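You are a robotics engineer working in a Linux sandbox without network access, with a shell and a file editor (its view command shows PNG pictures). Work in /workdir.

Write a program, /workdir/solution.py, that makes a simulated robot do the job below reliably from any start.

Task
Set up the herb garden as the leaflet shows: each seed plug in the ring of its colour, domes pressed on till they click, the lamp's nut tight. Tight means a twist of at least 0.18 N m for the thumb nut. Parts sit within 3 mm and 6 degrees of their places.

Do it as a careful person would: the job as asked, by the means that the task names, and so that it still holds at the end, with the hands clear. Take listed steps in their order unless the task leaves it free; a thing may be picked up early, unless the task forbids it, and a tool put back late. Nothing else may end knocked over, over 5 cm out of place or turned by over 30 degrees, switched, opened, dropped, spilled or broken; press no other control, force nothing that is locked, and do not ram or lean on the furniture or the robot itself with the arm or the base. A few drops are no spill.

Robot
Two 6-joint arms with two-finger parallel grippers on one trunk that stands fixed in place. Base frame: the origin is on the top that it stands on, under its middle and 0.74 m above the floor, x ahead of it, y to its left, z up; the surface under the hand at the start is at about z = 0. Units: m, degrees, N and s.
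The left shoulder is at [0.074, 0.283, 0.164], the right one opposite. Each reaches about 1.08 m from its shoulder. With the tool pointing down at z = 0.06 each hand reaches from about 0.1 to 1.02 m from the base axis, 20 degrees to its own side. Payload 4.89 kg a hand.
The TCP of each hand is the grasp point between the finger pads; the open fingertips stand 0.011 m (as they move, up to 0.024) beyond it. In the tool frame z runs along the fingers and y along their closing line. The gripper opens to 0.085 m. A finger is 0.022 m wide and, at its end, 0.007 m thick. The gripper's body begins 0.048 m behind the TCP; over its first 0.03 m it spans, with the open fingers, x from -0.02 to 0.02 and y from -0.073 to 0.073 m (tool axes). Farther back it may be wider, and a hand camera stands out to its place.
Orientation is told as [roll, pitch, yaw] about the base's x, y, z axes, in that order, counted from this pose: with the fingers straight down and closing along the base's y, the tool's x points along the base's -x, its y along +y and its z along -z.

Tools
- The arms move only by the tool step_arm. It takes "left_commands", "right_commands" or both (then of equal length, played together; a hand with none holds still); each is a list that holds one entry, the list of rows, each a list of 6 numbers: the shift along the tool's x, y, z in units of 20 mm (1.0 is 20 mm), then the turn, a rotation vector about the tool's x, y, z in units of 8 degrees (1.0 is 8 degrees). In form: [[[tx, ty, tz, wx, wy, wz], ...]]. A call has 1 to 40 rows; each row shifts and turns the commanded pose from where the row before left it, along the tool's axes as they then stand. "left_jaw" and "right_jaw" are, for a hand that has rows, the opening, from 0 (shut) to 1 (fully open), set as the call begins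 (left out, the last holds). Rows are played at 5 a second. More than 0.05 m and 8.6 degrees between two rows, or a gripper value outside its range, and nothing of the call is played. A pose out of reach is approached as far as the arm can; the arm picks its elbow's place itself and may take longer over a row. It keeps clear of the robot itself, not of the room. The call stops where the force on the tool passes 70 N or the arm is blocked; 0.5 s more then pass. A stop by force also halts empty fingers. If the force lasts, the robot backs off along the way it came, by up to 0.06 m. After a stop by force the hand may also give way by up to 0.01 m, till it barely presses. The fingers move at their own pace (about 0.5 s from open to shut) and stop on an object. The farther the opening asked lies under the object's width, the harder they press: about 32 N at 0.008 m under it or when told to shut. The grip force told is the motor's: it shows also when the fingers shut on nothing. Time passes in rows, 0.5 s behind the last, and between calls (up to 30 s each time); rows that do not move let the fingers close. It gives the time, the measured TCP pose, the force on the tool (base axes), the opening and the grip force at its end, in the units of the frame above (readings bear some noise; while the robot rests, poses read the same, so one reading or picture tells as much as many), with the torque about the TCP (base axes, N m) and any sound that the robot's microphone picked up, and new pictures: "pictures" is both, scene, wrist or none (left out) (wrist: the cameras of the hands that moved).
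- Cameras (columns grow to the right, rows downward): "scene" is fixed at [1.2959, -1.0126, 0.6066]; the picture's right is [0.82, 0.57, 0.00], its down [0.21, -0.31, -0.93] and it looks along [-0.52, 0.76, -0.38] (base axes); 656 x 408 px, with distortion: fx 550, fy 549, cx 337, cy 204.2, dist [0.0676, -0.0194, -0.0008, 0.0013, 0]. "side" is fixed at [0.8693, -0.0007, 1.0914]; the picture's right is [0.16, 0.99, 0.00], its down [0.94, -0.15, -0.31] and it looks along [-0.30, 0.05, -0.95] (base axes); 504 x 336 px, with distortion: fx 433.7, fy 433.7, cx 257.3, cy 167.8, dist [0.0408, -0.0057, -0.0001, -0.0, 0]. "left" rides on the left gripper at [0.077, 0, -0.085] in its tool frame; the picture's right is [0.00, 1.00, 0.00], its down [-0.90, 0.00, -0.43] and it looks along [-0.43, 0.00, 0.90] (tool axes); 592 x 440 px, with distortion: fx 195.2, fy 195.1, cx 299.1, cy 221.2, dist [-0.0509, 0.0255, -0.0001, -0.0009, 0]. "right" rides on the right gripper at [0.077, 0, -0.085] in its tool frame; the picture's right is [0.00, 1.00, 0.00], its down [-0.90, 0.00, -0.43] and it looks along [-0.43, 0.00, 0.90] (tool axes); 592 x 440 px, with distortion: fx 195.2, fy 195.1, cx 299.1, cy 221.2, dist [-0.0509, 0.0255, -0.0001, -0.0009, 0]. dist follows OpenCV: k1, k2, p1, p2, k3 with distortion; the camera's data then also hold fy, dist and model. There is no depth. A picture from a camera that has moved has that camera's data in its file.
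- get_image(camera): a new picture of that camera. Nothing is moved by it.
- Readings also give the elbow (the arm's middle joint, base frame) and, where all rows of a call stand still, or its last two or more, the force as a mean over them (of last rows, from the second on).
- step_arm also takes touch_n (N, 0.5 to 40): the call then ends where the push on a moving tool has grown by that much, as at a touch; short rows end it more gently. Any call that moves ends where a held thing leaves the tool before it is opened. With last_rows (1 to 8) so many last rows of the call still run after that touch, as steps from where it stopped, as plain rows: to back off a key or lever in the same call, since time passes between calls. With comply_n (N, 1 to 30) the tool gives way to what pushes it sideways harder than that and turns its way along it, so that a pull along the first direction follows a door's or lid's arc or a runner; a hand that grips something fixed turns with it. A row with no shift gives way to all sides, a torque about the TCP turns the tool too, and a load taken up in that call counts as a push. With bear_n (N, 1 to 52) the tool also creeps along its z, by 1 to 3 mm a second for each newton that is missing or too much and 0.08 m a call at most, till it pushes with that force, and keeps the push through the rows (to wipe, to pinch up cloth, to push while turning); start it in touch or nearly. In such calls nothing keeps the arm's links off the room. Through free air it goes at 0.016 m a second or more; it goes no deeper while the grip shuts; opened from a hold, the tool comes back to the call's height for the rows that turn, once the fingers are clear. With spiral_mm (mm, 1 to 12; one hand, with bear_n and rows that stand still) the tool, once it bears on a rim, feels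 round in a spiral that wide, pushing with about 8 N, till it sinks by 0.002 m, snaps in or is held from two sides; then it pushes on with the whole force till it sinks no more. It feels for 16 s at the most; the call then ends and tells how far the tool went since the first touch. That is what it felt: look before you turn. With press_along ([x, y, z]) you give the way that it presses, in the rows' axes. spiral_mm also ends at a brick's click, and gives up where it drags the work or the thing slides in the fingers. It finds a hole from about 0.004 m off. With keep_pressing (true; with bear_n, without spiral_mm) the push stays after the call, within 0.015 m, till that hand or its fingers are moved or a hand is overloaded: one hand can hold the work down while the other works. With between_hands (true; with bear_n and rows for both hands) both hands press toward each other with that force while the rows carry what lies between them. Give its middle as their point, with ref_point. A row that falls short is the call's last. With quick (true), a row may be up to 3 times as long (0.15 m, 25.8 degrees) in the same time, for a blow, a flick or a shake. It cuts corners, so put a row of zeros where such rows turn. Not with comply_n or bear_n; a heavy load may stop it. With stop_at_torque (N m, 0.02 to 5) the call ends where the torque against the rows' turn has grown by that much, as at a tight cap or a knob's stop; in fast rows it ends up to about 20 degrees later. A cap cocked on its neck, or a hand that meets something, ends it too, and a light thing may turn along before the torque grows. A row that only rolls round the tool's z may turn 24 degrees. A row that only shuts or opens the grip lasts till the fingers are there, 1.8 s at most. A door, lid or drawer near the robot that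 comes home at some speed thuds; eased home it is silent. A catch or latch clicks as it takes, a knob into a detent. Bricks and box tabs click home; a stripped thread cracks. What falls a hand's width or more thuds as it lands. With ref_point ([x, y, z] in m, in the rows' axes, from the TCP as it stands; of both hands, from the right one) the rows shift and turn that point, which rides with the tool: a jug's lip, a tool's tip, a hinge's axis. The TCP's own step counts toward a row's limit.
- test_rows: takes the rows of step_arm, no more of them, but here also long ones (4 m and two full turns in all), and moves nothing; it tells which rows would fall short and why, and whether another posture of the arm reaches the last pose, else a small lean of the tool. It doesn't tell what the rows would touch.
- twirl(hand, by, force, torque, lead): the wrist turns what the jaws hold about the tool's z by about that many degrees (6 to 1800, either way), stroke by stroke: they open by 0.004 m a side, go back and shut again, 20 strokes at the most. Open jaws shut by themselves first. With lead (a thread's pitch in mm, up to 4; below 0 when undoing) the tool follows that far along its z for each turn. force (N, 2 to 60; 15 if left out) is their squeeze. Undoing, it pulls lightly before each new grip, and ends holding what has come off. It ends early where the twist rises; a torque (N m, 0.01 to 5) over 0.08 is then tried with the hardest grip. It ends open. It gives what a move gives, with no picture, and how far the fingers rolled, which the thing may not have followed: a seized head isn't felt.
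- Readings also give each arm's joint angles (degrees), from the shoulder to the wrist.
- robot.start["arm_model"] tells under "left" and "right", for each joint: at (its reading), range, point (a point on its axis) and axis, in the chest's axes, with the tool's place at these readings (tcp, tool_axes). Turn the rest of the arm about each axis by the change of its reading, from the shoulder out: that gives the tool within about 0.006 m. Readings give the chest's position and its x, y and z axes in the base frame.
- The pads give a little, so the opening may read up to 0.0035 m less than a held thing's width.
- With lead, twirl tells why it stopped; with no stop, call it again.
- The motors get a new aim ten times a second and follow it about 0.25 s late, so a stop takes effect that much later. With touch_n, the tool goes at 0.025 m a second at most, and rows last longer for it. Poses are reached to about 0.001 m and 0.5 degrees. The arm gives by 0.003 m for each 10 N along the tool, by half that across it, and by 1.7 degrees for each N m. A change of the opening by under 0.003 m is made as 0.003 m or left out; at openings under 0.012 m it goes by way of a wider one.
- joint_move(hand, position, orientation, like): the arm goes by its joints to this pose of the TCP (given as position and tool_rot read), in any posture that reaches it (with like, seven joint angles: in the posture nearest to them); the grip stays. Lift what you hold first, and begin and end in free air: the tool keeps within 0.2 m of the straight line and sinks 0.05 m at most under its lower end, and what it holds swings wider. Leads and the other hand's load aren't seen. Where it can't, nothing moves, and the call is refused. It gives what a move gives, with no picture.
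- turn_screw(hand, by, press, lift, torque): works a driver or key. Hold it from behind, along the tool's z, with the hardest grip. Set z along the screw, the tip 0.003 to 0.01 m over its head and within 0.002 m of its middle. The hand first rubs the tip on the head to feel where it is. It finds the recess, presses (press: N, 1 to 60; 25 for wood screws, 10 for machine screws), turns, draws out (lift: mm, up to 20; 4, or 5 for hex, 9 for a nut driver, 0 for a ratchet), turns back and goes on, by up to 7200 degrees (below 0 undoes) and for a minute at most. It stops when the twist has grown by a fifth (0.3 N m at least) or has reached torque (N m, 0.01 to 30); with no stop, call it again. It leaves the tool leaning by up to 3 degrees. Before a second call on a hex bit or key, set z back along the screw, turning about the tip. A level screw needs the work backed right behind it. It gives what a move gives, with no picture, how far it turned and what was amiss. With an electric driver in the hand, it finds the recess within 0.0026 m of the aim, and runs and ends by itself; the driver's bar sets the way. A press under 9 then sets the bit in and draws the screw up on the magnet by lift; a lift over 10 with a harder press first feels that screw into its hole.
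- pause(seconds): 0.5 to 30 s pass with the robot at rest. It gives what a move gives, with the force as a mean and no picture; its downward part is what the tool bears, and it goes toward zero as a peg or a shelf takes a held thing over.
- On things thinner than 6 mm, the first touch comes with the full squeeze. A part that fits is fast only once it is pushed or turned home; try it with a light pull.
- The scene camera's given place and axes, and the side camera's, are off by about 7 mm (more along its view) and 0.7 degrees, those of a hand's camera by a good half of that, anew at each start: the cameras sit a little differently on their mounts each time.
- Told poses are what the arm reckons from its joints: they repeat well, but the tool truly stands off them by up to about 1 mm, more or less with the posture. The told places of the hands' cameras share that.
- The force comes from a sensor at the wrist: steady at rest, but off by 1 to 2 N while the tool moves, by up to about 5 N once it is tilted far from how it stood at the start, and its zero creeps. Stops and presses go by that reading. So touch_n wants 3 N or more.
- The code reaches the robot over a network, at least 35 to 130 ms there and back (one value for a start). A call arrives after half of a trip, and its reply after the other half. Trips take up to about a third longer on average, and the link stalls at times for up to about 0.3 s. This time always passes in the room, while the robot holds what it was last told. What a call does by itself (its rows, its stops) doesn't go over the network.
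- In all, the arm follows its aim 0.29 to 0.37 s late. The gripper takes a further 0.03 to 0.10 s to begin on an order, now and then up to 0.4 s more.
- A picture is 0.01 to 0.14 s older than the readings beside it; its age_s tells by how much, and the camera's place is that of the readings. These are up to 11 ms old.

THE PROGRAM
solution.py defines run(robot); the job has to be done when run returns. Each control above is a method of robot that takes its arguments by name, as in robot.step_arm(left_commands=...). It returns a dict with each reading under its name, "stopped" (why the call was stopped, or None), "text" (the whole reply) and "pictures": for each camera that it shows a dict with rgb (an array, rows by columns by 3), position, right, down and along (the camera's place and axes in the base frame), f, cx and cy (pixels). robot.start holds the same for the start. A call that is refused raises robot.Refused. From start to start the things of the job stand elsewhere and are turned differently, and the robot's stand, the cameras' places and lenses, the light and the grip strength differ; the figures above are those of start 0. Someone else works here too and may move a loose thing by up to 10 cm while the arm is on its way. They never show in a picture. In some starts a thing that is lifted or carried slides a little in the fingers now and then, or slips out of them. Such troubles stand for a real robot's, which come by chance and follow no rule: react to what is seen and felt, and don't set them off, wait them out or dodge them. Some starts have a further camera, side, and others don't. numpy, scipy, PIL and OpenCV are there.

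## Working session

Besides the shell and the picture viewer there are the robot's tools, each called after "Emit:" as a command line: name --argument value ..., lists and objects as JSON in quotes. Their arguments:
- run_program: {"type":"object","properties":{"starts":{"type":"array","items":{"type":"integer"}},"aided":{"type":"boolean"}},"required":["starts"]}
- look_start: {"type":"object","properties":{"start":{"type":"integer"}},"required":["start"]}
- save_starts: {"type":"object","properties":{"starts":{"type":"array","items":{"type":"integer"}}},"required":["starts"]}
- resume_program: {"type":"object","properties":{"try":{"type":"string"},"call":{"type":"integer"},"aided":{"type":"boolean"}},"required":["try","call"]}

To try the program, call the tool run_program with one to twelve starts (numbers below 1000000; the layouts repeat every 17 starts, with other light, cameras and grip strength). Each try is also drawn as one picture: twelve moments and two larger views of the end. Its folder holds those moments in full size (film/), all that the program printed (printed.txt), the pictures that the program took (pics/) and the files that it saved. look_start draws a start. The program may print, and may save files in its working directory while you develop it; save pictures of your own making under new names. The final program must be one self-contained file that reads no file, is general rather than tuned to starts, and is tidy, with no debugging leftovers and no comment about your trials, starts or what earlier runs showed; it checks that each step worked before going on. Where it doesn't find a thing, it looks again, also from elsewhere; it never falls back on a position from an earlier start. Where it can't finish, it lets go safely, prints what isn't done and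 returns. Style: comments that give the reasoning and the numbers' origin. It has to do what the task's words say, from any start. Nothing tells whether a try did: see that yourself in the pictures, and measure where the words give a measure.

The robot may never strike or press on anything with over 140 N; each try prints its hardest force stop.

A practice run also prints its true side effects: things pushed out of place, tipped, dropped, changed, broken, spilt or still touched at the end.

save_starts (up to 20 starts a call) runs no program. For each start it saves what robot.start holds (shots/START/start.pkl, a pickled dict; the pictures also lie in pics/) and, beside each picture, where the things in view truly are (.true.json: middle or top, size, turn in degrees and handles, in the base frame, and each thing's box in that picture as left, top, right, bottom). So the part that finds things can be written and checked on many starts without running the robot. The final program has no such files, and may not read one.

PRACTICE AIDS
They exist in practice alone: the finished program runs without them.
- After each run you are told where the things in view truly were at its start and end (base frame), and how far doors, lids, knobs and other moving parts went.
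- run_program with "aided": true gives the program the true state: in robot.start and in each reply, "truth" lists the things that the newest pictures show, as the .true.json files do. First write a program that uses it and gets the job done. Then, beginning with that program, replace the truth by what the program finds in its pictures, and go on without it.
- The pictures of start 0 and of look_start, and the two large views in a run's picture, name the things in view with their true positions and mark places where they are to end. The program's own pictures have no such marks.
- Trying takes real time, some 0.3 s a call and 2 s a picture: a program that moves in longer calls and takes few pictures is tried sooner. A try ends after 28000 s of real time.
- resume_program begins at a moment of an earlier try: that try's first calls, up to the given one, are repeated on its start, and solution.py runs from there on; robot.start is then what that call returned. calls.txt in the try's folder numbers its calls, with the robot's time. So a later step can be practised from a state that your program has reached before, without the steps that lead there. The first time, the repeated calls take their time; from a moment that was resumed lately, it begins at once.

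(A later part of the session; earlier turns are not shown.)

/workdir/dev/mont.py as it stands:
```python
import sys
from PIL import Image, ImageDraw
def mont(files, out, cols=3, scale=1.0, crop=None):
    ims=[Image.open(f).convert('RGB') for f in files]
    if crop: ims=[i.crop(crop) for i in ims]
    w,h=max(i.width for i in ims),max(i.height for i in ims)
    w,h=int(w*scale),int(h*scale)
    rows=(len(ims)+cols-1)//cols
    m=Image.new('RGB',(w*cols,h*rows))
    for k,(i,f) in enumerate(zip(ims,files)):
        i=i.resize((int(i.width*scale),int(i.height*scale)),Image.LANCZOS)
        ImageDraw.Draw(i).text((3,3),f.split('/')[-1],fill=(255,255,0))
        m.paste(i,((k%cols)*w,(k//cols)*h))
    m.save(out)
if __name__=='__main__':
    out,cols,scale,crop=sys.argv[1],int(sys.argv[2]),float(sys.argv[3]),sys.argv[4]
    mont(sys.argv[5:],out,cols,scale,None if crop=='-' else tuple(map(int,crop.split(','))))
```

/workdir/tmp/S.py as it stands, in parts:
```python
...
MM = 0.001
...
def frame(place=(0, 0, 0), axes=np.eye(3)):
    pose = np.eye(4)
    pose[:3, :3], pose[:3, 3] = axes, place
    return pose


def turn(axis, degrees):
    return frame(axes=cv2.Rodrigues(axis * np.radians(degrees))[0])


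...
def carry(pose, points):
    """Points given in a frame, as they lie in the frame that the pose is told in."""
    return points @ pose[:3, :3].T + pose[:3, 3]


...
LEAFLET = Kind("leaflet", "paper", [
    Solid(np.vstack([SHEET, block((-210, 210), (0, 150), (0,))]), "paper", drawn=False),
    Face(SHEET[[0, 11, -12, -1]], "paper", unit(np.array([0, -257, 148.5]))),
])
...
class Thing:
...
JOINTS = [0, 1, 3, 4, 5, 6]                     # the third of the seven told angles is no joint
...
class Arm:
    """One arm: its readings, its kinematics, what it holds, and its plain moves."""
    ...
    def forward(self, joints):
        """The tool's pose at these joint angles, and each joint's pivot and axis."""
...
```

View /workdir/runs/010_start12/film.png

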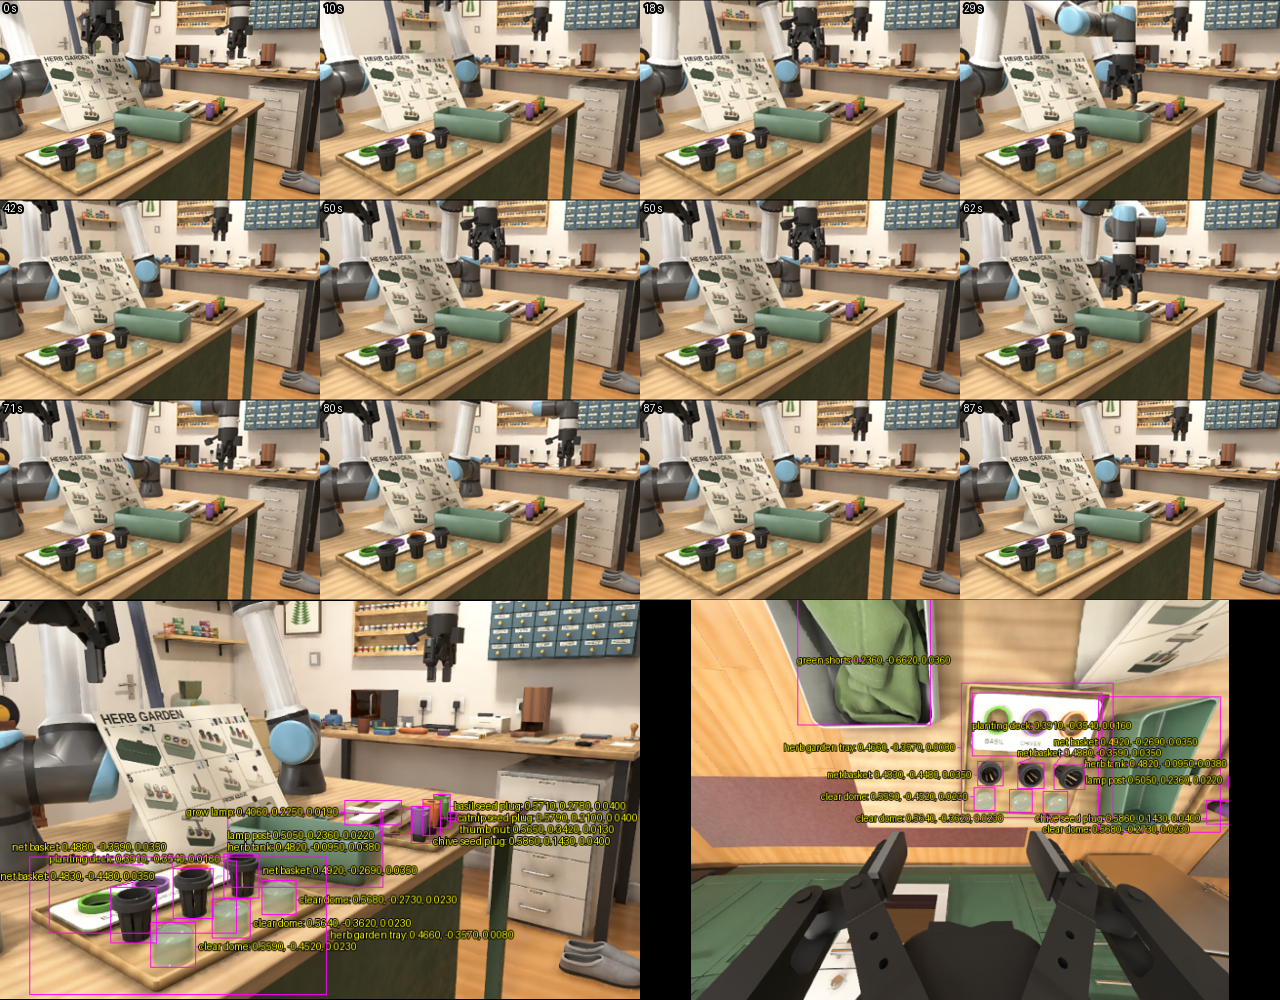

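```bash
cd /workdir/dev && for s in 12 3; do python3 rp.py 010_start$s 2>&1 | cut -c1-230 | head -60; done
```

```text
    #1 t=4 step_ l rows 17 {} -> p [450.0, 499.9, 330.0] rot [0.0, 0.1, 0.0] F [0.4, -0.9, -0.1] w 85.2 g 0  
    #2 t=10 step_ r rows 25 {} -> p [399.9, -179.8, 419.9] rot [0.1, 0.2, 89.8] F [-0.1, -0.2, 0.1] w 85.2 g 0  
  search v3 ['leaflet (255.2 -70.0 -0.6) yaw 89.6 tilt 0.9']
    #4 t=14 step_ r rows 17 {} -> p [549.9, 1.2, 301.4] rot [0.1, -0.1, 80.2] F [-0.3, 0.1, 0.9] w 85.2 g 0  
  search v5 ['tank (482.3 -106.1 -3.7) yaw 12.1 tilt 0.2', 'tank (482.3 -106.1 -3.7) yaw 12.1 tilt 0.1', 'tank (482.2 -106.4 -4.8) yaw -167.9 tilt 0.3', 'tank (482.2 -106.4 -4.8) yaw -167.9 tilt 0.3']
    #6 t=18 step_ r rows 9 {} -> p [531.2, -96.3, 269.5] rot [0.1, -0.1, 80.2] F [-0.5, 0.3, 0.8] w 85.2 g 0  
  fit[0] calibrate v[7] 0.88 tank (481.7 -107.0 -0.0) yaw 12.0 tilt 0.0 moved [-0.5, -0.9, -0.0] err [-2.7, -0.9, -0.5] true yaw 12 tilt 0 mount [-0.08  2.29 -4.46  0.22  0.06  0.02]
    #8 t=21 step_ r rows 12 {} -> p [443.1, -114.9, 129.7] rot [-0.5, -0.1, 69.9] F [-0.3, 0.7, 1.0] w 85.2 g 0  
  fit[1] calibrate v[7, 9] 0.79 tank (488.4 -106.4 -0.0) yaw 11.4 tilt 0.0 moved [6.8, 0.6, 0.0] err [4.1, -0.3, -0.5] true yaw 12 tilt 0 mount [-5.67  3.56 -2.83  0.31 -0.25  0.61]
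    #10 t=29 step_ r rows 36 {} -> p [527.4, -98.0, 129.7] rot [-0.4, 0.1, -99.8] F [-1.0, -0.1, 0.3] w 85.2 g 0  
  fit[2] calibrate v[7, 9, 11] 0.74 tank (484.1 -106.1 -0.0) yaw 11.5 tilt 0.0 moved [-4.3, 0.3, 0.0] err [-0.2, 0.0, -0.5] true yaw 12 tilt 0 mount [-1.36  1.26 -3.36 -0.05 -0.26  0.7 ]
    #12 t=33 step_ r rows 13 {} -> p [434.4, -115.0, 269.6] rot [0.0, -0.2, -90.3] F [-0.1, 0.2, 0.7] w 85.2 g 0  
  fit[3] calibrate v[7, 9, 11, 13] 0.74 tank (484.1 -106.1 -0.0) yaw 11.7 tilt 0.0 moved [0.0, -0.1, 0.0] err [-0.1, -0.0, -0.5] true yaw 12 tilt 0 mount [-1.64  1.27 -3.41 -0.01 -0.19  0.48]
    #14 t=42 step_ r rows 40 {} -> p [449.4, -500.2, 353.5] rot [0.1, 0.1, -0.1] F [-0.1, -0.1, 0.5] w 85.2 g 0  
    #15 t=44 step_ r rows 3 {} -> p [450.7, -499.9, 330.0] rot [-0.3, -0.2, -0.1] F [-0.2, 0.4, 0.6] w 85.2 g 0  
    #16 t=50 step_ l rows 28 {} -> p [533.4, -96.4, 269.7] rot [-0.1, -0.2, 79.9] F [0.0, 0.3, 1.1] w 85.2 g 0  
  fit[4] calibrate v[17] 0.95 tank (487.0 -106.0 -0.0) yaw 11.9 tilt 0.0 moved [2.8, 0.1, -0.0] err [2.7, 0.1, -0.5] true yaw 12 tilt 0 mount [ 0.44  2.91 -6.4   0.19  0.13  0.07]
    #18 t=54 step_ l rows 12 {} -> p [447.8, -114.2, 130.0] rot [-0.1, 0.2, 70.1] F [0.9, -0.2, 0.7] w 85.2 g 0  
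  fit[5] calibrate v[17, 19] 0.73 tank (489.7 -106.5 -0.0) yaw 11.6 tilt 0.0 moved [2.8, -0.4, -0.0] err [5.5, -0.4, -0.5] true yaw 12 tilt 0 mount [-2.52  4.37 -5.7   0.53  0.06  0.43]
    #20 t=62 step_ l rows 36 {} -> p [529.2, -98.5, 130.1] rot [-0.1, -0.2, -99.9] F [0.0, -0.8, 0.0] w 85.2 g 0  
  fit[6] calibrate v[17, 19, 21] 0.73 tank (484.9 -106.0 -0.0) yaw 11.5 tilt 0.0 moved [-4.8, 0.5, 0.0] err [0.6, 0.1, -0.5] true yaw 12 tilt 0 mount [ 2.8   2.23 -6.2   0.21 -0.05  0.56]
    #22 t=65 step_ l rows 12 {} -> p [435.6, -116.3, 269.8] rot [0.0, 0.3, -90.1] F [0.6, -0.2, 0.1] w 85.2 g 0  
  fit[7] calibrate v[17, 19, 21, 23] 0.75 tank (485.0 -106.1 -0.0) yaw 11.5 tilt 0.0 moved [0.1, -0.1, -0.0] err [0.7, 0.0, -0.5] true yaw 12 tilt 0 mount [ 2.93  2.5  -6.14  0.3  -0.1   0.55]
  fit[8] build v[3] 1.00 leaflet (255.7 -68.0 -0.4) yaw 89.1 tilt 0.9 moved [0.5, 2.7, 0.2] err [-21.7, 19.5, -4.3] true yaw 99 tilt 1
Looking from elsewhere: the right arm can't get there.
Looking from elsewhere: the right arm can't get there.
Looking from elsewhere: the right arm can't get there.
    #24 t=71 step_ l rows 22 {'left_jaw': 1.0} -> p [619.6, 199.7, 219.8] rot [0.0, -0.3, 0.2] F [0.1, -0.3, 0.7] w 85.2 g 0  
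    #26 t=73 step_ l rows 8 {'left_jaw': 1.0} -> p [560.5, 280.3, 220.0] rot [0.0, 0.4, -0.3] F [0.7, 0.0, 0.4] w 85.2 g 0  
  search v27 ['lamp (374.2 223.3 4.0) yaw 95.6 tilt 0.2', 'lamp (494.6 235.2 4.1) yaw -84.4 tilt 0.1']
  fit[9] take_stock v[25, 27] 0.37 lamp (494.7 235.0 4.0) yaw -84.4 tilt 0.4 moved [0.1, -0.2, -0.1] err [57.7, 6.9, -1.1] true yaw 96 tilt 0
  search v27 ['green plug (572.7 277.4 2.2) yaw 0.7 tilt 0.2', 'green plug (572.6 277.6 2.3) yaw 1.4 tilt 0.1', 'green plug (579.5 276.4 75.2) yaw -3.0 tilt 179.6', 'green plug (579.5 276.3 75.2) yaw -2.9 tilt 179.6']
  fit[10] take_stock v[25, 27] 1.00 green plug (572.1 277.9 3.9) yaw 0.3 tilt 0.3 moved [-0.5, 0.4, 1.7] err [1.2, -0.0, -1.1] true yaw 96 tilt 0
  fit[11] take_stock v[25, 27] 1.00 green plug (572.1 277.9 3.9) yaw 0.9 tilt 0.3 moved [-0.4, 0.4, 1.6] err [1.2, 0.0, -1.1] true yaw 96 tilt 0
  fit[12] take_stock v[25, 27] 0.30 green plug (577.9 276.7 78.9) yaw -3.1 tilt 179.5 moved [-1.6, 0.4, 3.7] err [6.7, -1.0, 3.9] true yaw 96 tilt 0
  fit[13] take_stock v[25, 27] 0.30 green plug (577.9 276.8 78.9) yaw -2.9 tilt 179.5 moved [-1.6, 0.6, 3.6] err [6.7, -0.9, 3.9] true yaw 96 tilt 0
  search v27 ['purple plug (585.6 142.0 2.8) yaw 0.5 tilt 0.3', 'purple plug (591.9 132.8 75.4) yaw 3.0 tilt 179.8', 'purple plug (592.2 132.8 75.5) yaw 3.1 tilt 179.9', 'purple plug (572.8 168.5 18.6) yaw 28.9 tilt 82.8']
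  fit[14] take_stock v[25, 27] 0.90 purple plug (585.2 142.7 3.1) yaw 0.6 tilt 0.7 moved [-0.1, 0.6, 0.3] err [-0.4, -0.3, -1.9] true yaw 96 tilt 0
  fit[15] take_stock v[25, 27] 0.44 purple plug (588.9 137.1 79.3) yaw 3.0 tilt 179.6 moved [-2.9, 4.4, 4.0] err [3.0, -5.7, 4.3] true yaw 96 tilt 0
  fit[16] take_stock v[25, 27] 0.44 purple plug (588.9 137.1 79.9) yaw 3.2 tilt 179.6 moved [-3.2, 4.4, 4.4] err [3.0, -5.7, 4.9] true yaw 96 tilt 0
  fit[17] take_stock v[25, 27] 0.17 purple plug (573.1 167.2 17.9) yaw 29.3 tilt 82.7 moved [0.5, -1.2, -0.6] err [4.1, -6.1, -17.6] true yaw 96 tilt 0
  fit[18] take_stock v[25, 27] 0.17 purple plug (573.3 167.4 18.0) yaw 29.0 tilt 82.7 moved [0.6, -1.0, -0.4] err [4.1, -6.0, -17.5] true yaw 96 tilt 0
  search v27 ['orange plug (579.5 208.7 2.4) yaw -2.4 tilt 0.5', 'orange plug (585.3 203.0 74.9) yaw 1.5 tilt 179.8']
  fit[19] take_stock v[25, 27] 1.00 orange plug (579.2 209.0 4.1) yaw -2.4 tilt 1.0 moved [-0.3, 0.6, 1.7] err [0.1, -0.4, -0.9] true yaw 96 tilt 0
  fit[20] take_stock v[25, 27] 0.29 orange plug (582.7 205.5 80.9) yaw 1.4 tilt 179.5 moved [-2.4, 2.4, 6.0] err [4.0, -4.5, 5.9] true yaw 96 tilt 0
  search v27 ['nut (564.9 342.3 4.8) yaw 0.9 tilt 0.0', 'nut (561.0 658.6 19.5) yaw 82.2 tilt 90.0', 'nut (580.7 655.7 19.6) yaw -97.7 tilt 90.0', 'nut (561.0 658.6 19.5) yaw 82.2 tilt 90.0']
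  fit[21] take_stock v[25, 27] 0.92 nut (565.5 342.9 3.8) yaw 0.9 tilt 0.0 moved [0.6, 0.6, -1.0] err [0.5, 0.9, -1.2] true yaw 96 tilt 0
  fit[22] take_stock v[25, 27] 0.56 nut (558.2 338.3 18.5) yaw 120.4 tilt 90.2 moved [0.6, 0.3, -1.0] err [0.1, 0.4, 5.5] true yaw 96 tilt 0
  fit[23] take_stock v[25, 27] 0.59 nut (562.8 334.6 17.4) yaw 162.2 tilt 90.2 moved [1.1, -0.2, -2.3] err [0.2, 0.2, 4.4] true yaw 96 tilt 0
    #28 t=80 step_ l rows 7 {'left_jaw': 1.0} -> p [639.9, 360.3, 220.7] rot [-0.2, -0.2, 0.1] F [0.3, -0.3, 0.4] w 85.2 g 0  
  fit[26] forget_moved v[29] 0.37 orange plug (577.4 209.6 3.9) yaw -2.4 tilt 1.0 moved [-1.7, 0.7, -0.2] err [-1.6, 0.2, -1.1] true yaw 96 tilt 0
  search v29 ['post (493.4 326.9 14.6) yaw 5.8 tilt 89.4', 'post (493.4 326.9 14.7) yaw 5.8 tilt 89.4', 'post (513.8 115.1 12.0) yaw -174.4 tilt 89.8', 'post (514.0 116.4 13.3) yaw -174.3 tilt 90.1']
  fit[28] take_stock v[25, 27, 29] 0.90 post (496.0 327.8 22.0) yaw 5.7 tilt 89.8 moved [2.3, 0.9, 6.6] err [2.2, -21.1, 0.5] true yaw -174 tilt 90
  fit[29] take_stock v[25, 27, 29] 0.90 post (496.0 327.8 22.0) yaw 5.7 tilt 89.8 moved [2.3, 0.9, 6.6] err [2.2, -21.1, 0.5] true yaw -174 tilt 90
  fit[30] take_stock v[25, 27, 29] 0.88 post (516.2 123.7 22.3) yaw -174.4 tilt 90.0 moved [2.4, 8.5, 10.0] err [0.1, 0.6, 0.3] true yaw -174 tilt 90
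  fit[31] take_stock v[25, 27, 29] 0.88 post (516.2 123.7 22.5) yaw -174.4 tilt 90.1 moved [2.3, 7.3, 9.1] err [0.1, 0.6, 0.3] true yaw -174 tilt 90
  fit[32] take_stock v[25, 27, 29] 0.10 post (435.0 323.7 14.7) yaw -90.5 tilt 89.4 moved [-1.4, 2.1, -0.1] err [-59.0, -25.2, -6.0] true yaw -174 tilt 90
  search v29 ['orange plug (528.9 660.3 17.3) yaw -90.4 tilt 83.0', 'orange plug (517.5 660.4 17.6) yaw -91.0 tilt 83.0', 'orange plug (578.6 198.6 74.9) yaw 1.7 tilt 179.9']
  fit[33] take_stock v[25, 27, 29] 0.22 orange plug (579.7 204.7 82.6) yaw 1.9 tilt 179.7 moved [1.0, 5.9, 7.8] err [0.5, -5.5, 7.6] true yaw 96 tilt 0
Looking from elsewhere: the right arm can't get there.
    #1 t=5 step_ l rows 19 {} -> p [450.1, 499.7, 330.1] rot [-0.1, 0.0, 0.0] F [-0.3, 0.1, 0.0] w 85.1 g 0  
    #2 t=10 step_ r rows 25 {} -> p [399.8, -179.9, 420.2] rot [-0.1, 0.1, 90.1] F [-0.1, -0.4, 0.1] w 85.1 g 0  
  search v3 ['leaflet (316.8 -156.3 2.9) yaw 82.4 tilt 1.3']
    #4 t=15 step_ r rows 17 {} -> p [549.8, -0.3, 300.4] rot [0.4, -0.2, 79.9] F [-0.9, -0.1, 0.2] w 85.1 g 0  
  search v5 ['tank (524.0 -125.1 2.5) yaw 89.9 tilt 0.7', 'tank (524.0 -125.1 2.5) yaw 89.9 tilt 0.7', 'tank (523.9 -124.8 -0.7) yaw -90.1 tilt 0.7', 'tank (523.9 -124.8 -0.7) yaw -90.1 tilt 0.6']
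    #6 t=18 step_ r rows 8 {} -> p [525.1, -75.6, 269.9] rot [-0.2, 0.0, 79.9] F [-0.5, -0.4, 0.3] w 85.1 g 0  
  fit[0] calibrate v[7] 0.97 tank (523.7 -121.2 0.0) yaw 89.8 tilt 0.0 moved [-0.3, 3.9, 0.0] err [0.3, -0.2, -0.5] true yaw 90 tilt 0 mount [-0.16 -1.4   1.43 -0.61  0.09  0.04]
    #8 t=21 step_ r rows 12 {} -> p [523.4, -160.8, 129.5] rot [0.0, 0.1, 70.2] F [-0.5, 0.1, 0.6] w 85.1 g 0  
  fit[1] calibrate v[7, 9] 0.96 tank (524.6 -118.5 0.0) yaw 89.6 tilt 0.0 moved [0.9, 2.8, 0.0] err [1.3, 2.6, -0.5] true yaw 90 tilt 0 mount [-0.19  0.43  2.7  -0.73 -0.06  0.21]
    #10 t=29 step_ r rows 36 {} -> p [525.1, -78.9, 129.8] rot [0.0, -0.2, -100.1] F [-1.0, -0.2, 0.1] w 85.1 g 0  
  fit[2] calibrate v[7, 9, 11] 0.69 tank (523.0 -121.3 0.0) yaw 89.5 tilt 0.0 moved [-1.6, -2.8, 0.0] err [-0.3, -0.2, -0.5] true yaw 90 tilt 0 mount [ 0.34 -1.98  2.31 -0.59 -0.    0.37]
    #12 t=33 step_ r rows 13 {} -> p [521.5, -171.2, 270.1] rot [0.2, 0.3, -89.9] F [-1.0, -0.2, -0.6] w 85.1 g 0  
  fit[3] calibrate v[7, 9, 11, 13] 0.68 tank (523.0 -121.4 0.0) yaw 89.6 tilt 0.0 moved [0.0, -0.1, -0.0] err [-0.3, -0.3, -0.5] true yaw 90 tilt 0 mount [-0.22 -1.79  2.05 -0.55  0.15  0.28]
    #14 t=39 step_ r rows 23 {} -> p [450.4, -499.2, 331.0] rot [-0.2, 0.1, 0.0] F [-0.5, -0.1, 0.0] w 85.1 g 0  ['the right upper arm leant on something, up to 10 N']
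    #15 t=45 step_ l rows 27 {} -> p [523.2, -71.0, 269.3] rot [-0.1, -0.3, 79.7] F [-0.4, 1.1, 0.4] w 85.1 g 0  
  fit[4] calibrate v[16] 0.99 tank (523.4 -119.4 0.0) yaw 89.8 tilt 0.0 moved [0.4, 1.9, 0.0] err [0.1, 1.6, -0.5] true yaw 90 tilt 0 mount [ 0.01 -1.01  1.34 -0.3   0.06  0.04]
    #17 t=48 step_ l rows 12 {} -> p [523.5, -159.8, 130.2] rot [0.0, 0.1, 70.3] F [-0.3, 0.8, 0.6] w 85.1 g 0  
  fit[5] calibrate v[16, 18] 0.90 tank (527.7 -117.0 0.0) yaw 89.5 tilt 0.0 moved [4.3, 2.5, 0.0] err [4.4, 4.1, -0.5] true yaw 90 tilt 0 mount [-3.26  1.28  2.79 -0.39 -0.12  0.21]
    #19 t=56 step_ l rows 36 {} -> p [528.0, -76.6, 130.3] rot [-0.2, -0.2, -99.8] F [-0.2, 0.6, 0.0] w 85.1 g 0  
  fit[6] calibrate v[16, 18, 20] 0.68 tank (522.8 -121.0 0.0) yaw 89.2 tilt 0.0 moved [-4.9, -3.9, -0.0] err [-0.5, 0.2, -0.5] true yaw 90 tilt 0 mount [ 0.49 -3.4   1.41 -0.36 -0.17  0.52]
    #21 t=60 step_ l rows 12 {} -> p [521.6, -171.4, 269.6] rot [-0.1, 0.0, -90.2] F [0.1, 0.6, -0.3] w 85.1 g 0  
  fit[7] calibrate v[16, 18, 20, 22] 0.79 tank (522.7 -121.2 0.0) yaw 89.1 tilt 0.0 moved [-0.1, -0.2, -0.0] err [-0.6, 0.0, -0.5] true yaw 90 tilt 0 mount [ 0.76 -3.59  1.   -0.38 -0.25  0.61]
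  fit[8] build v[3] 1.00 leaflet (316.6 -152.3 3.2) yaw 82.4 tilt 1.3 moved [-0.3, 3.8, 0.3] err [-12.1, -1.8, 0.7] true yaw 87 tilt 0
    #23 t=67 step_ l rows 31 {} -> p [450.3, 500.1, 329.8] rot [0.1, 0.0, -0.2] F [-0.5, 0.2, -0.2] w 85.1 g 0  
    #24 t=72 step_ r rows 19 {'right_jaw': 1.0} -> p [600.5, -220.5, 220.6] rot [-0.2, 0.1, 0.0] F [-0.7, 0.2, 0.8] w 85.1 g 0  
    #26 t=74 step_ r rows 9 {'right_jaw': 1.0} -> p [549.9, -339.5, 219.3] rot [0.1, -0.1, 0.0] F [-0.6, -0.3, 0.5] w 85.1 g 0  
  search v27 ['deck (434.4 -431.1 5.2) yaw 91.8 tilt 0.1', 'deck (434.4 -431.2 5.2) yaw 91.8 tilt 0.1']
  search v27 ['post (387.4 -346.8 16.3) yaw -68.6 tilt 89.9', 'post (387.1 -347.6 15.9) yaw -37.4 tilt 90.0', 'post (388.3 -303.8 13.5) yaw 1.8 tilt 90.0', 'post (388.4 -354.4 11.8) yaw 1.9 tilt 89.9']
  search v27 ['basket (528.8 -338.7 4.4) yaw 0.4 tilt 0.0', 'basket (533.6 -517.2 3.9) yaw 2.8 tilt 0.0', 'basket (533.7 -517.4 3.6) yaw 0.8 tilt 0.1', 'basket (531.3 -428.5 4.8) yaw -0.5 tilt 0.1']
  fit[9] take_stock v[25, 27] 0.78 basket (528.7 -338.5 4.6) yaw 0.4 tilt 0.3 moved [-0.0, 0.1, 0.2] err [-0.3, -0.6, -0.9] true yaw 92 tilt 0
  fit[10] take_stock v[25, 27] 0.91 basket (533.9 -517.4 4.3) yaw 3.0 tilt 0.1 moved [0.3, -0.2, 0.4] err [-1.1, -0.4, -1.2] true yaw 92 tilt 0
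  fit[11] take_stock v[25, 27] 0.92 basket (533.8 -517.2 4.3) yaw 1.2 tilt 0.0 moved [0.1, 0.2, 0.7] err [-1.1, -0.2, -1.2] true yaw 92 tilt 0
  fit[12] take_stock v[25, 27] 0.77 basket (531.2 -428.5 4.0) yaw -0.8 tilt 0.5 moved [0.1, -0.1, -0.8] err [-0.6, -0.7, -1.5] true yaw 92 tilt 0
  search v27 ['orange plug (745.0 -378.0 16.9) yaw -0.5 tilt 83.0', 'orange plug (746.5 -642.7 17.3) yaw -1.3 tilt 83.0']
  fit[13] take_stock v[25, 27] 0.00 orange plug (744.8 -378.2 17.0) yaw -0.3 tilt 83.0 moved [-0.1, -0.2, 0.0] err [128.7, -589.0, -18.8] true yaw 89 tilt 0
  search v27 ['dome (607.2 -425.9 5.2) yaw -2.8 tilt 0.0', 'dome (607.1 -425.9 5.2) yaw -2.4 tilt 0.0', 'dome (610.0 -515.7 5.4) yaw 0.8 tilt 0.1', 'dome (605.1 -424.3 40.2) yaw -3.3 tilt 179.9']
  fit[14] take_stock v[25, 27] 0.95 dome (607.2 -425.9 5.4) yaw -2.9 tilt 0.1 moved [0.0, 0.0, 0.2] err [-0.8, -0.8, 0.2] true yaw 92 tilt 0
  fit[15] take_stock v[25, 27] 0.95 dome (607.2 -425.9 5.3) yaw -2.5 tilt 0.1 moved [0.0, 0.0, 0.1] err [-0.8, -0.9, 0.1] true yaw 92 tilt 0
  fit[16] take_stock v[25, 27] 0.94 dome (610.0 -515.6 5.6) yaw 1.0 tilt 0.2 moved [0.1, 0.1, 0.2] err [-1.0, -0.6, 0.4] true yaw 92 tilt 0
  fit[17] take_stock v[25, 27] 0.93 dome (606.7 -425.0 37.1) yaw -3.4 tilt 179.8 moved [1.6, -0.8, -3.1] err [-1.3, -0.0, -3.7] true yaw 92 tilt 0
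  fit[18] take_stock v[25, 27] 0.83 dome (609.4 -514.4 37.1) yaw 5.1 tilt 179.9 moved [1.9, -1.6, -3.2] err [-1.6, 0.6, -3.7] true yaw 92 tilt 0
  fit[19] take_stock v[25, 27] 0.93 dome (606.7 -425.0 37.1) yaw -3.3 tilt 179.8 moved [1.6, -0.8, -3.1] err [-1.3, 0.0, -3.7] true yaw 92 tilt 0
  fit[20] take_stock v[25, 27] 0.80 dome (604.5 -336.4 5.1) yaw 1.8 tilt 0.1 moved [0.1, 0.0, -0.2] err [-0.5, -0.4, -0.1] true yaw 92 tilt 0
  fit[21] take_stock v[25, 27] 0.65 dome (594.1 -502.0 27.1) yaw 50.1 tilt 90.3 moved [1.0, -0.7, -2.0] err [-3.3, 1.6, 4.0] true yaw 92 tilt 0
  fit[22] take_stock v[25, 27] 0.80 dome (604.5 -336.5 5.1) yaw 2.2 tilt 0.1 moved [0.1, -0.0, -0.2] err [-0.5, -0.5, -0.1] true yaw 92 tilt 0
  fit[23] take_stock v[25, 27] 0.88 dome (604.0 -336.1 37.0) yaw -1.2 tilt 179.9 moved [1.5, 0.4, -3.3] err [-0.9, -0.1, -3.8] true yaw 92 tilt 0
  fit[24] take_stock v[25, 27] 0.83 dome (604.0 -336.1 37.1) yaw -0.4 tilt 179.9 moved [1.5, 0.3, -3.3] err [-1.0, -0.1, -3.7] true yaw 92 tilt 0
  fit[25] take_stock v[25, 27] 0.55 dome (591.2 -329.8 27.4) yaw 62.6 tilt 89.8 moved [0.6, -0.1, -0.8] err [2.0, -2.0, 4.5] true yaw 92 tilt 0
  fit[26] take_stock v[25, 27] 0.55 dome (591.2 -329.8 27.4) yaw 62.6 tilt 89.8 moved [0.6, -0.1, -0.8] err [2.0, -2.0, 4.5] true yaw 92 tilt 0
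  fit[27] take_stock v[25, 27] 0.38 dome (589.2 -344.0 30.3) yaw 122.4 tilt 89.6 moved [-2.5, 0.8, 2.2] err [-0.8, 1.6, 7.4] true yaw 92 tilt 0
  fit[28] take_stock v[25, 27] 0.41 dome (589.3 -344.1 30.1) yaw 122.8 tilt 89.7 moved [-2.4, 0.8, 1.9] err [-0.7, 1.5, 7.2] true yaw 92 tilt 0
  fit[29] take_stock v[25, 27] 0.41 dome (616.6 -327.7 28.1) yaw -57.6 tilt 90.0 moved [-0.8, 0.2, 0.2] err [-3.4, -1.2, 5.1] true yaw 92 tilt 0
  fit[30] take_stock v[25, 27] 0.53 dome (618.7 -344.2 26.5) yaw -118.3 tilt 90.2 moved [0.8, -0.2, -1.6] err [-2.0, 0.2, 3.4] true yaw 92 tilt 0
  fit[31] take_stock v[25, 27] 0.53 dome (593.6 -410.2 27.6) yaw 42.0 tilt 90.4 moved [-0.2, 0.9, -1.7] err [-2.5, 1.6, 4.5] true yaw 92 tilt 0
  fit[32] take_stock v[25, 27] 0.60 dome (613.1 -432.7 28.0) yaw -140.7 tilt 89.6 moved [0.1, 0.4, -1.6] err [-6.2, 6.1, 5.1] true yaw 92 tilt 0
  fit[33] take_stock v[25, 27] 0.60 dome (613.1 -432.7 28.0) yaw -140.7 tilt 89.6 moved [0.1, 0.4, -1.6] err [-6.2, 6.1, 5.1] true yaw 92 tilt 0
Looking from elsewhere: the right arm can't get there.
    #28 t=83 step_ r rows 14 {} -> p [449.5, -501.0, 330.0] rot [0.1, -0.1, 0.0] F [-0.2, -0.3, -0.1] w 85.1 g 0  
    #29 t=88 step_ l rows 20 {'left_jaw': 1.0} -> p [621.0, 200.2, 220.1] rot [0.0, 0.1, 0.3] F [-0.1, 0.3, 0.0] w 85.1 g 0  
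  search v30 ['lamp (414.9 214.1 3.8) yaw 88.3 tilt 0.1', 'lamp (535.7 210.5 3.7) yaw -91.7 tilt 0.0']
```

```bash
cd /workdir/dev && ls ../runs/010_start12/film ../runs/010_start12/pics | head -70; python3 - <<'E'
from t0 import *
st,log=pickle.load(open('../runs/010_start12/record.pkl','rb'))
for h in('right','left'):
    m=st['arm_model'][h]
    for k in m: print(h,k,np.round(np.array(m[k],float),3).tolist())
print(st['pictures'].keys())
for i,(n,a,r,_) in enumerate(log):
    L=[(np.round(t['centre'],3).tolist(),t['yaw']) for t in r.get('truth',[]) or [] if 'leaflet' in t['name']]
    print(i+1,n,r.get('right_joint angles'),r.get('right_elbow'),L)
E
```

```text
../runs/010_start12/film:
00_0s.png
01_10s.png
02_18s.png
03_29s.png
04_42s.png
05_50s.png
06_50s.png
07_62s.png
08_71s.png
09_80s.png
10_87s.png
11_87s.png

../runs/010_start12/pics:
000_left.json
000_left.png
000_right.json
000_right.png
000_scene.json
000_scene.png
000_side.json
000_side.png
004_right.json
004_right.png
006_right.json
006_right.png
009_right.json
009_right.png
011_right.json
011_right.png
014_right.json
014_right.png
016_right.json
016_right.png
022_left.json
022_left.png
024_left.json
024_left.png
027_left.json
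027_left.png
029_left.json
029_left.png
032_left.json
032_left.png
034_left.json
034_left.png
037_left.json
037_left.png
right at [6.72, -17.01, 0.0, 113.02, 95.93, 90.02, 6.72]
right range [[-170.0, 170.0], [-95.0, 112.0], [0.0, 0.0], [2.0, 164.0], [-66.0, 273.0], [-170.0, 170.0], [-175.0, 175.0]]
right point [[0.06, -0.42, 0.0], [0.044, -0.283, 0.0], [0.044, -0.283, 0.0], [-0.064, -0.428, 0.406], [0.323, -0.382, 0.365], [0.308, -0.256, 0.365], [0.407, -0.244, 0.265]]
right axis [[0.0, 0.0, 1.0], [-0.117, 0.993, 0.0], [0.0, 0.0, 0.0], [-0.117, 0.993, 0.0], [0.117, -0.993, 0.0], [-0.993, -0.117, 0.001], [-0.001, -0.0, -1.0]]
right slides [0.0, 0.0, 0.0, 0.0, 0.0, 0.0, 0.0]
right tcp [0.407, -0.244, 0.123]
right tool_axes [[-1.0, 0.0, 0.001], [0.0, 1.0, -0.0], [-0.001, -0.0, -1.0]]
left at [2.5, 13.26, 0.0, 87.74, 100.92, 90.01, 2.51]
left range [[-170.0, 170.0], [-95.0, 112.0], [0.0, 0.0], [2.0, 164.0], [-66.0, 273.0], [-170.0, 170.0], [-175.0, 175.0]]
left point [[0.06, 0.42, 0.0], [0.054, 0.282, 0.0], [0.054, 0.282, 0.0], [0.157, 0.409, 0.414], [0.542, 0.392, 0.339], [0.536, 0.265, 0.339], [0.636, 0.261, 0.239]]
left axis [[0.0, 0.0, -1.0], [0.044, 0.999, 0.0], [0.0, 0.0, 0.0], [0.044, 0.999, 0.0], [-0.044, -0.999, 0.0], [0.999, -0.044, -0.001], [0.001, -0.0, 1.0]]
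left slides [0.0, 0.0, 0.0, 0.0, 0.0, 0.0, 0.0]
left tcp [0.636, 0.261, 0.097]
left tool_axes [[-1.0, -0.0, 0.001], [-0.0, 1.0, 0.0], [-0.001, 0.0, -1.0]]
dict_keys(['scene', 'right', 'left', 'side'])
1 step_arm [6.7, -17.0, 0.0, 113.0, 95.9, 90.0, 6.7] [-0.0642, -0.4281, 0.5699] [([0.16, -0.067, 0.133], 89.0)]
2 step_arm [16.6, -12.0, 0.0, 89.8, 77.7, 90.2, -73.2] [-0.027, -0.4378, 0.58] [([0.16, -0.067, 0.133], 89.0)]
3 get_image None None [([0.16, -0.067, 0.133], 89.0)]
4 step_arm [28.7, 19.3, 0.0, 73.9, 93.2, 89.9, -51.6] [0.18, -0.3461, 0.5651] [([0.16, -0.067, 0.133], 89.0)]
5 get_image None None [([0.16, -0.067, 0.133], 89.0)]
6 step_arm [20.9, 9.5, 0.0, 91.0, 100.5, 89.9, -59.4] [0.123, -0.3878, 0.583] [([0.16, -0.067, 0.133], 89.0)]
7 get_image None None [([0.16, -0.067, 0.133], 89.0)]
8 step_arm [22.8, 5.7, 0.0, 117.7, 123.9, 90.3, -47.1] [0.096, -0.3969, 0.587] [([0.16, -0.067, 0.133], 89.0)]
9 get_image None None [([0.16, -0.067, 0.133], 89.0)]
10 step_arm [20.8, 15.8, 0.0, 105.0, 120.5, 89.7, 120.6] [0.166, -0.372, 0.573] []
11 get_image None None []
12 step_arm [23.1, -2.7, 0.0, 104.0, 101.3, 90.2, 113.5] [0.0389, -0.421, 0.5889] [([0.16, -0.067, 0.133], 89.0)]
13 get_image None None [([0.16, -0.067, 0.133], 89.0)]
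14 step_arm [-31.4, -15.9, 0.0, 102.5, 86.5, 90.0, -31.3] [-0.0349, -0.3537, 0.5731] []
15 step_arm [-31.1, -16.1, 0.0, 106.2, 90.5, 90.2, -30.9] [-0.0369, -0.3531, 0.5722] []
16 step_arm [-31.1, -16.1, 0.0, 106.2, 90.5, 90.2, -31.0] [-0.0369, -0.3531, 0.5722] [([0.201, -0.085, 0.135], 99.0)]
17 get_image None None [([0.201, -0.085, 0.135], 99.0)]
18 step_arm [-31.1, -16.1, 0.0, 106.2, 90.5, 90.2, -31.0] [-0.0369, -0.3531, 0.5722] [([0.201, -0.085, 0.135], 99.0)]
19 get_image None None [([0.201, -0.085, 0.135], 99.0)]
20 step_arm [-31.1, -16.1, 0.0, 106.2, 90.5, 90.2, -31.0] [-0.0369, -0.3531, 0.5722] [([0.201, -0.085, 0.135], 99.0)]
21 get_image None None [([0.201, -0.085, 0.135], 99.0)]
22 step_arm [-31.1, -16.1, 0.0, 106.2, 90.5, 90.2, -31.0] [-0.0369, -0.3531, 0.5722] [([0.201, -0.085, 0.135], 99.0)]
23 get_image None None [([0.201, -0.085, 0.135], 99.0)]
24 step_arm [-31.1, -16.1, 0.0, 106.2, 90.5, 90.2, -31.0] [-0.0369, -0.3531, 0.5722] []
25 get_image None None []
26 step_arm [-31.1, -16.1, 0.0, 106.2, 90.5, 90.2, -30.9] [-0.0369, -0.3531, 0.5722] []
27 get_image None None []
28 step_arm [-31.1, -16.1, 0.0, 106.2, 90.5, 90.2, -30.9] [-0.0369, -0.3531, 0.5722] []
29 get_image None None []
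30 step_arm [-31.1, -16.1, 0.0, 106.2, 90.5, 90.2, -30.9] [-0.0369, -0.3531, 0.5722] []
```

```bash
cd /workdir/dev && cat > k1.py <<'E'
from t0 import *
def leafpose(c,yaw): return Thing(LEAFLET,frame((c[0],c[1],0))@turn(Z,yaw)@frame((0,-.0965,0)))
dense=MM*np.array([(x,148.5*u,7+257*u) for x in np.linspace(-210,210,85) for u in np.linspace(0,1,60)])
if __name__=='__main__':
 for s in (3,5,7,10,12,11,6,4):
    st,log=pickle.load(open(f'../runs/010_start{s}/record.pkl','rb')); arm=Arm(types.SimpleNamespace(start=st),'right')
    T=[t for n,a,r,_ in log for t in r.get('truth',[]) or [] if 'leaflet' in t['name']]
    if s==3: print(T[0])
    out=[]
    for t in (T[0],T[-1]):
        P=carry(leafpose(t['centre'],t['yaw']).pose,dense); best=[9,9,9]
        for n,a,r,_ in log:
            if 'right_joint angles' not in r: continue
            j=np.array(r['right_joint angles'])[JOINTS]; tool,pv,ax=arm.forward(j)
            inw=ax[1]*np.sign(ax[1]@(pv[1]-pv[0]))
            for i,e in enumerate((0,.02,.04)):
                best[i]=min(best[i],cdist(np.linspace(pv[1]-.1*inw,pv[1]+e*inw,20),P).min())
        out.append(np.round(np.array(best)*1000,1))
    print(s,out)
E
python3 k1.py; cd ..; python3 dev/mont.py tmp/a.png 2 1.4 - runs/010_start12/film/00_0s.png runs/010_start12/film/05_50s.png runs/010_start12/pics/004_right.png runs/010_start12/pics/000_side.png
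```

```text
{'name': 'herb garden leaflet', 'centre': [0.221, -0.138, 0.133], 'size': [0.42, 0.193, 0.265], 'yaw': 82.0, 'tilt': 0, 'foot_top_z': [0.0, 0.265]}
3 [array([61.4, 54.5, 47.6]), array([101.2,  93. ,  84.7])]
5 [array([85.8, 75.4, 65. ]), array([112.2, 100.8,  89.5])]
7 [array([92.8, 74.8, 57.7]), array([101.4,  84.4,  68.5])]
10 [array([84.5, 73.8, 63. ]), array([96.9, 85.7, 74.5])]
12 [array([36.4, 19.1,  8.5]), array([93.7, 82.5, 71.2])]
11 [array([102.9,  91.2,  79.4]), array([102.9,  91.2,  79.4])]
6 [array([114.9,  96.3,  78.1]), array([114.9,  96.3,  78.1])]
4 [array([152.9, 136.9, 121.7]), array([152.9, 136.9, 121.7])]
```

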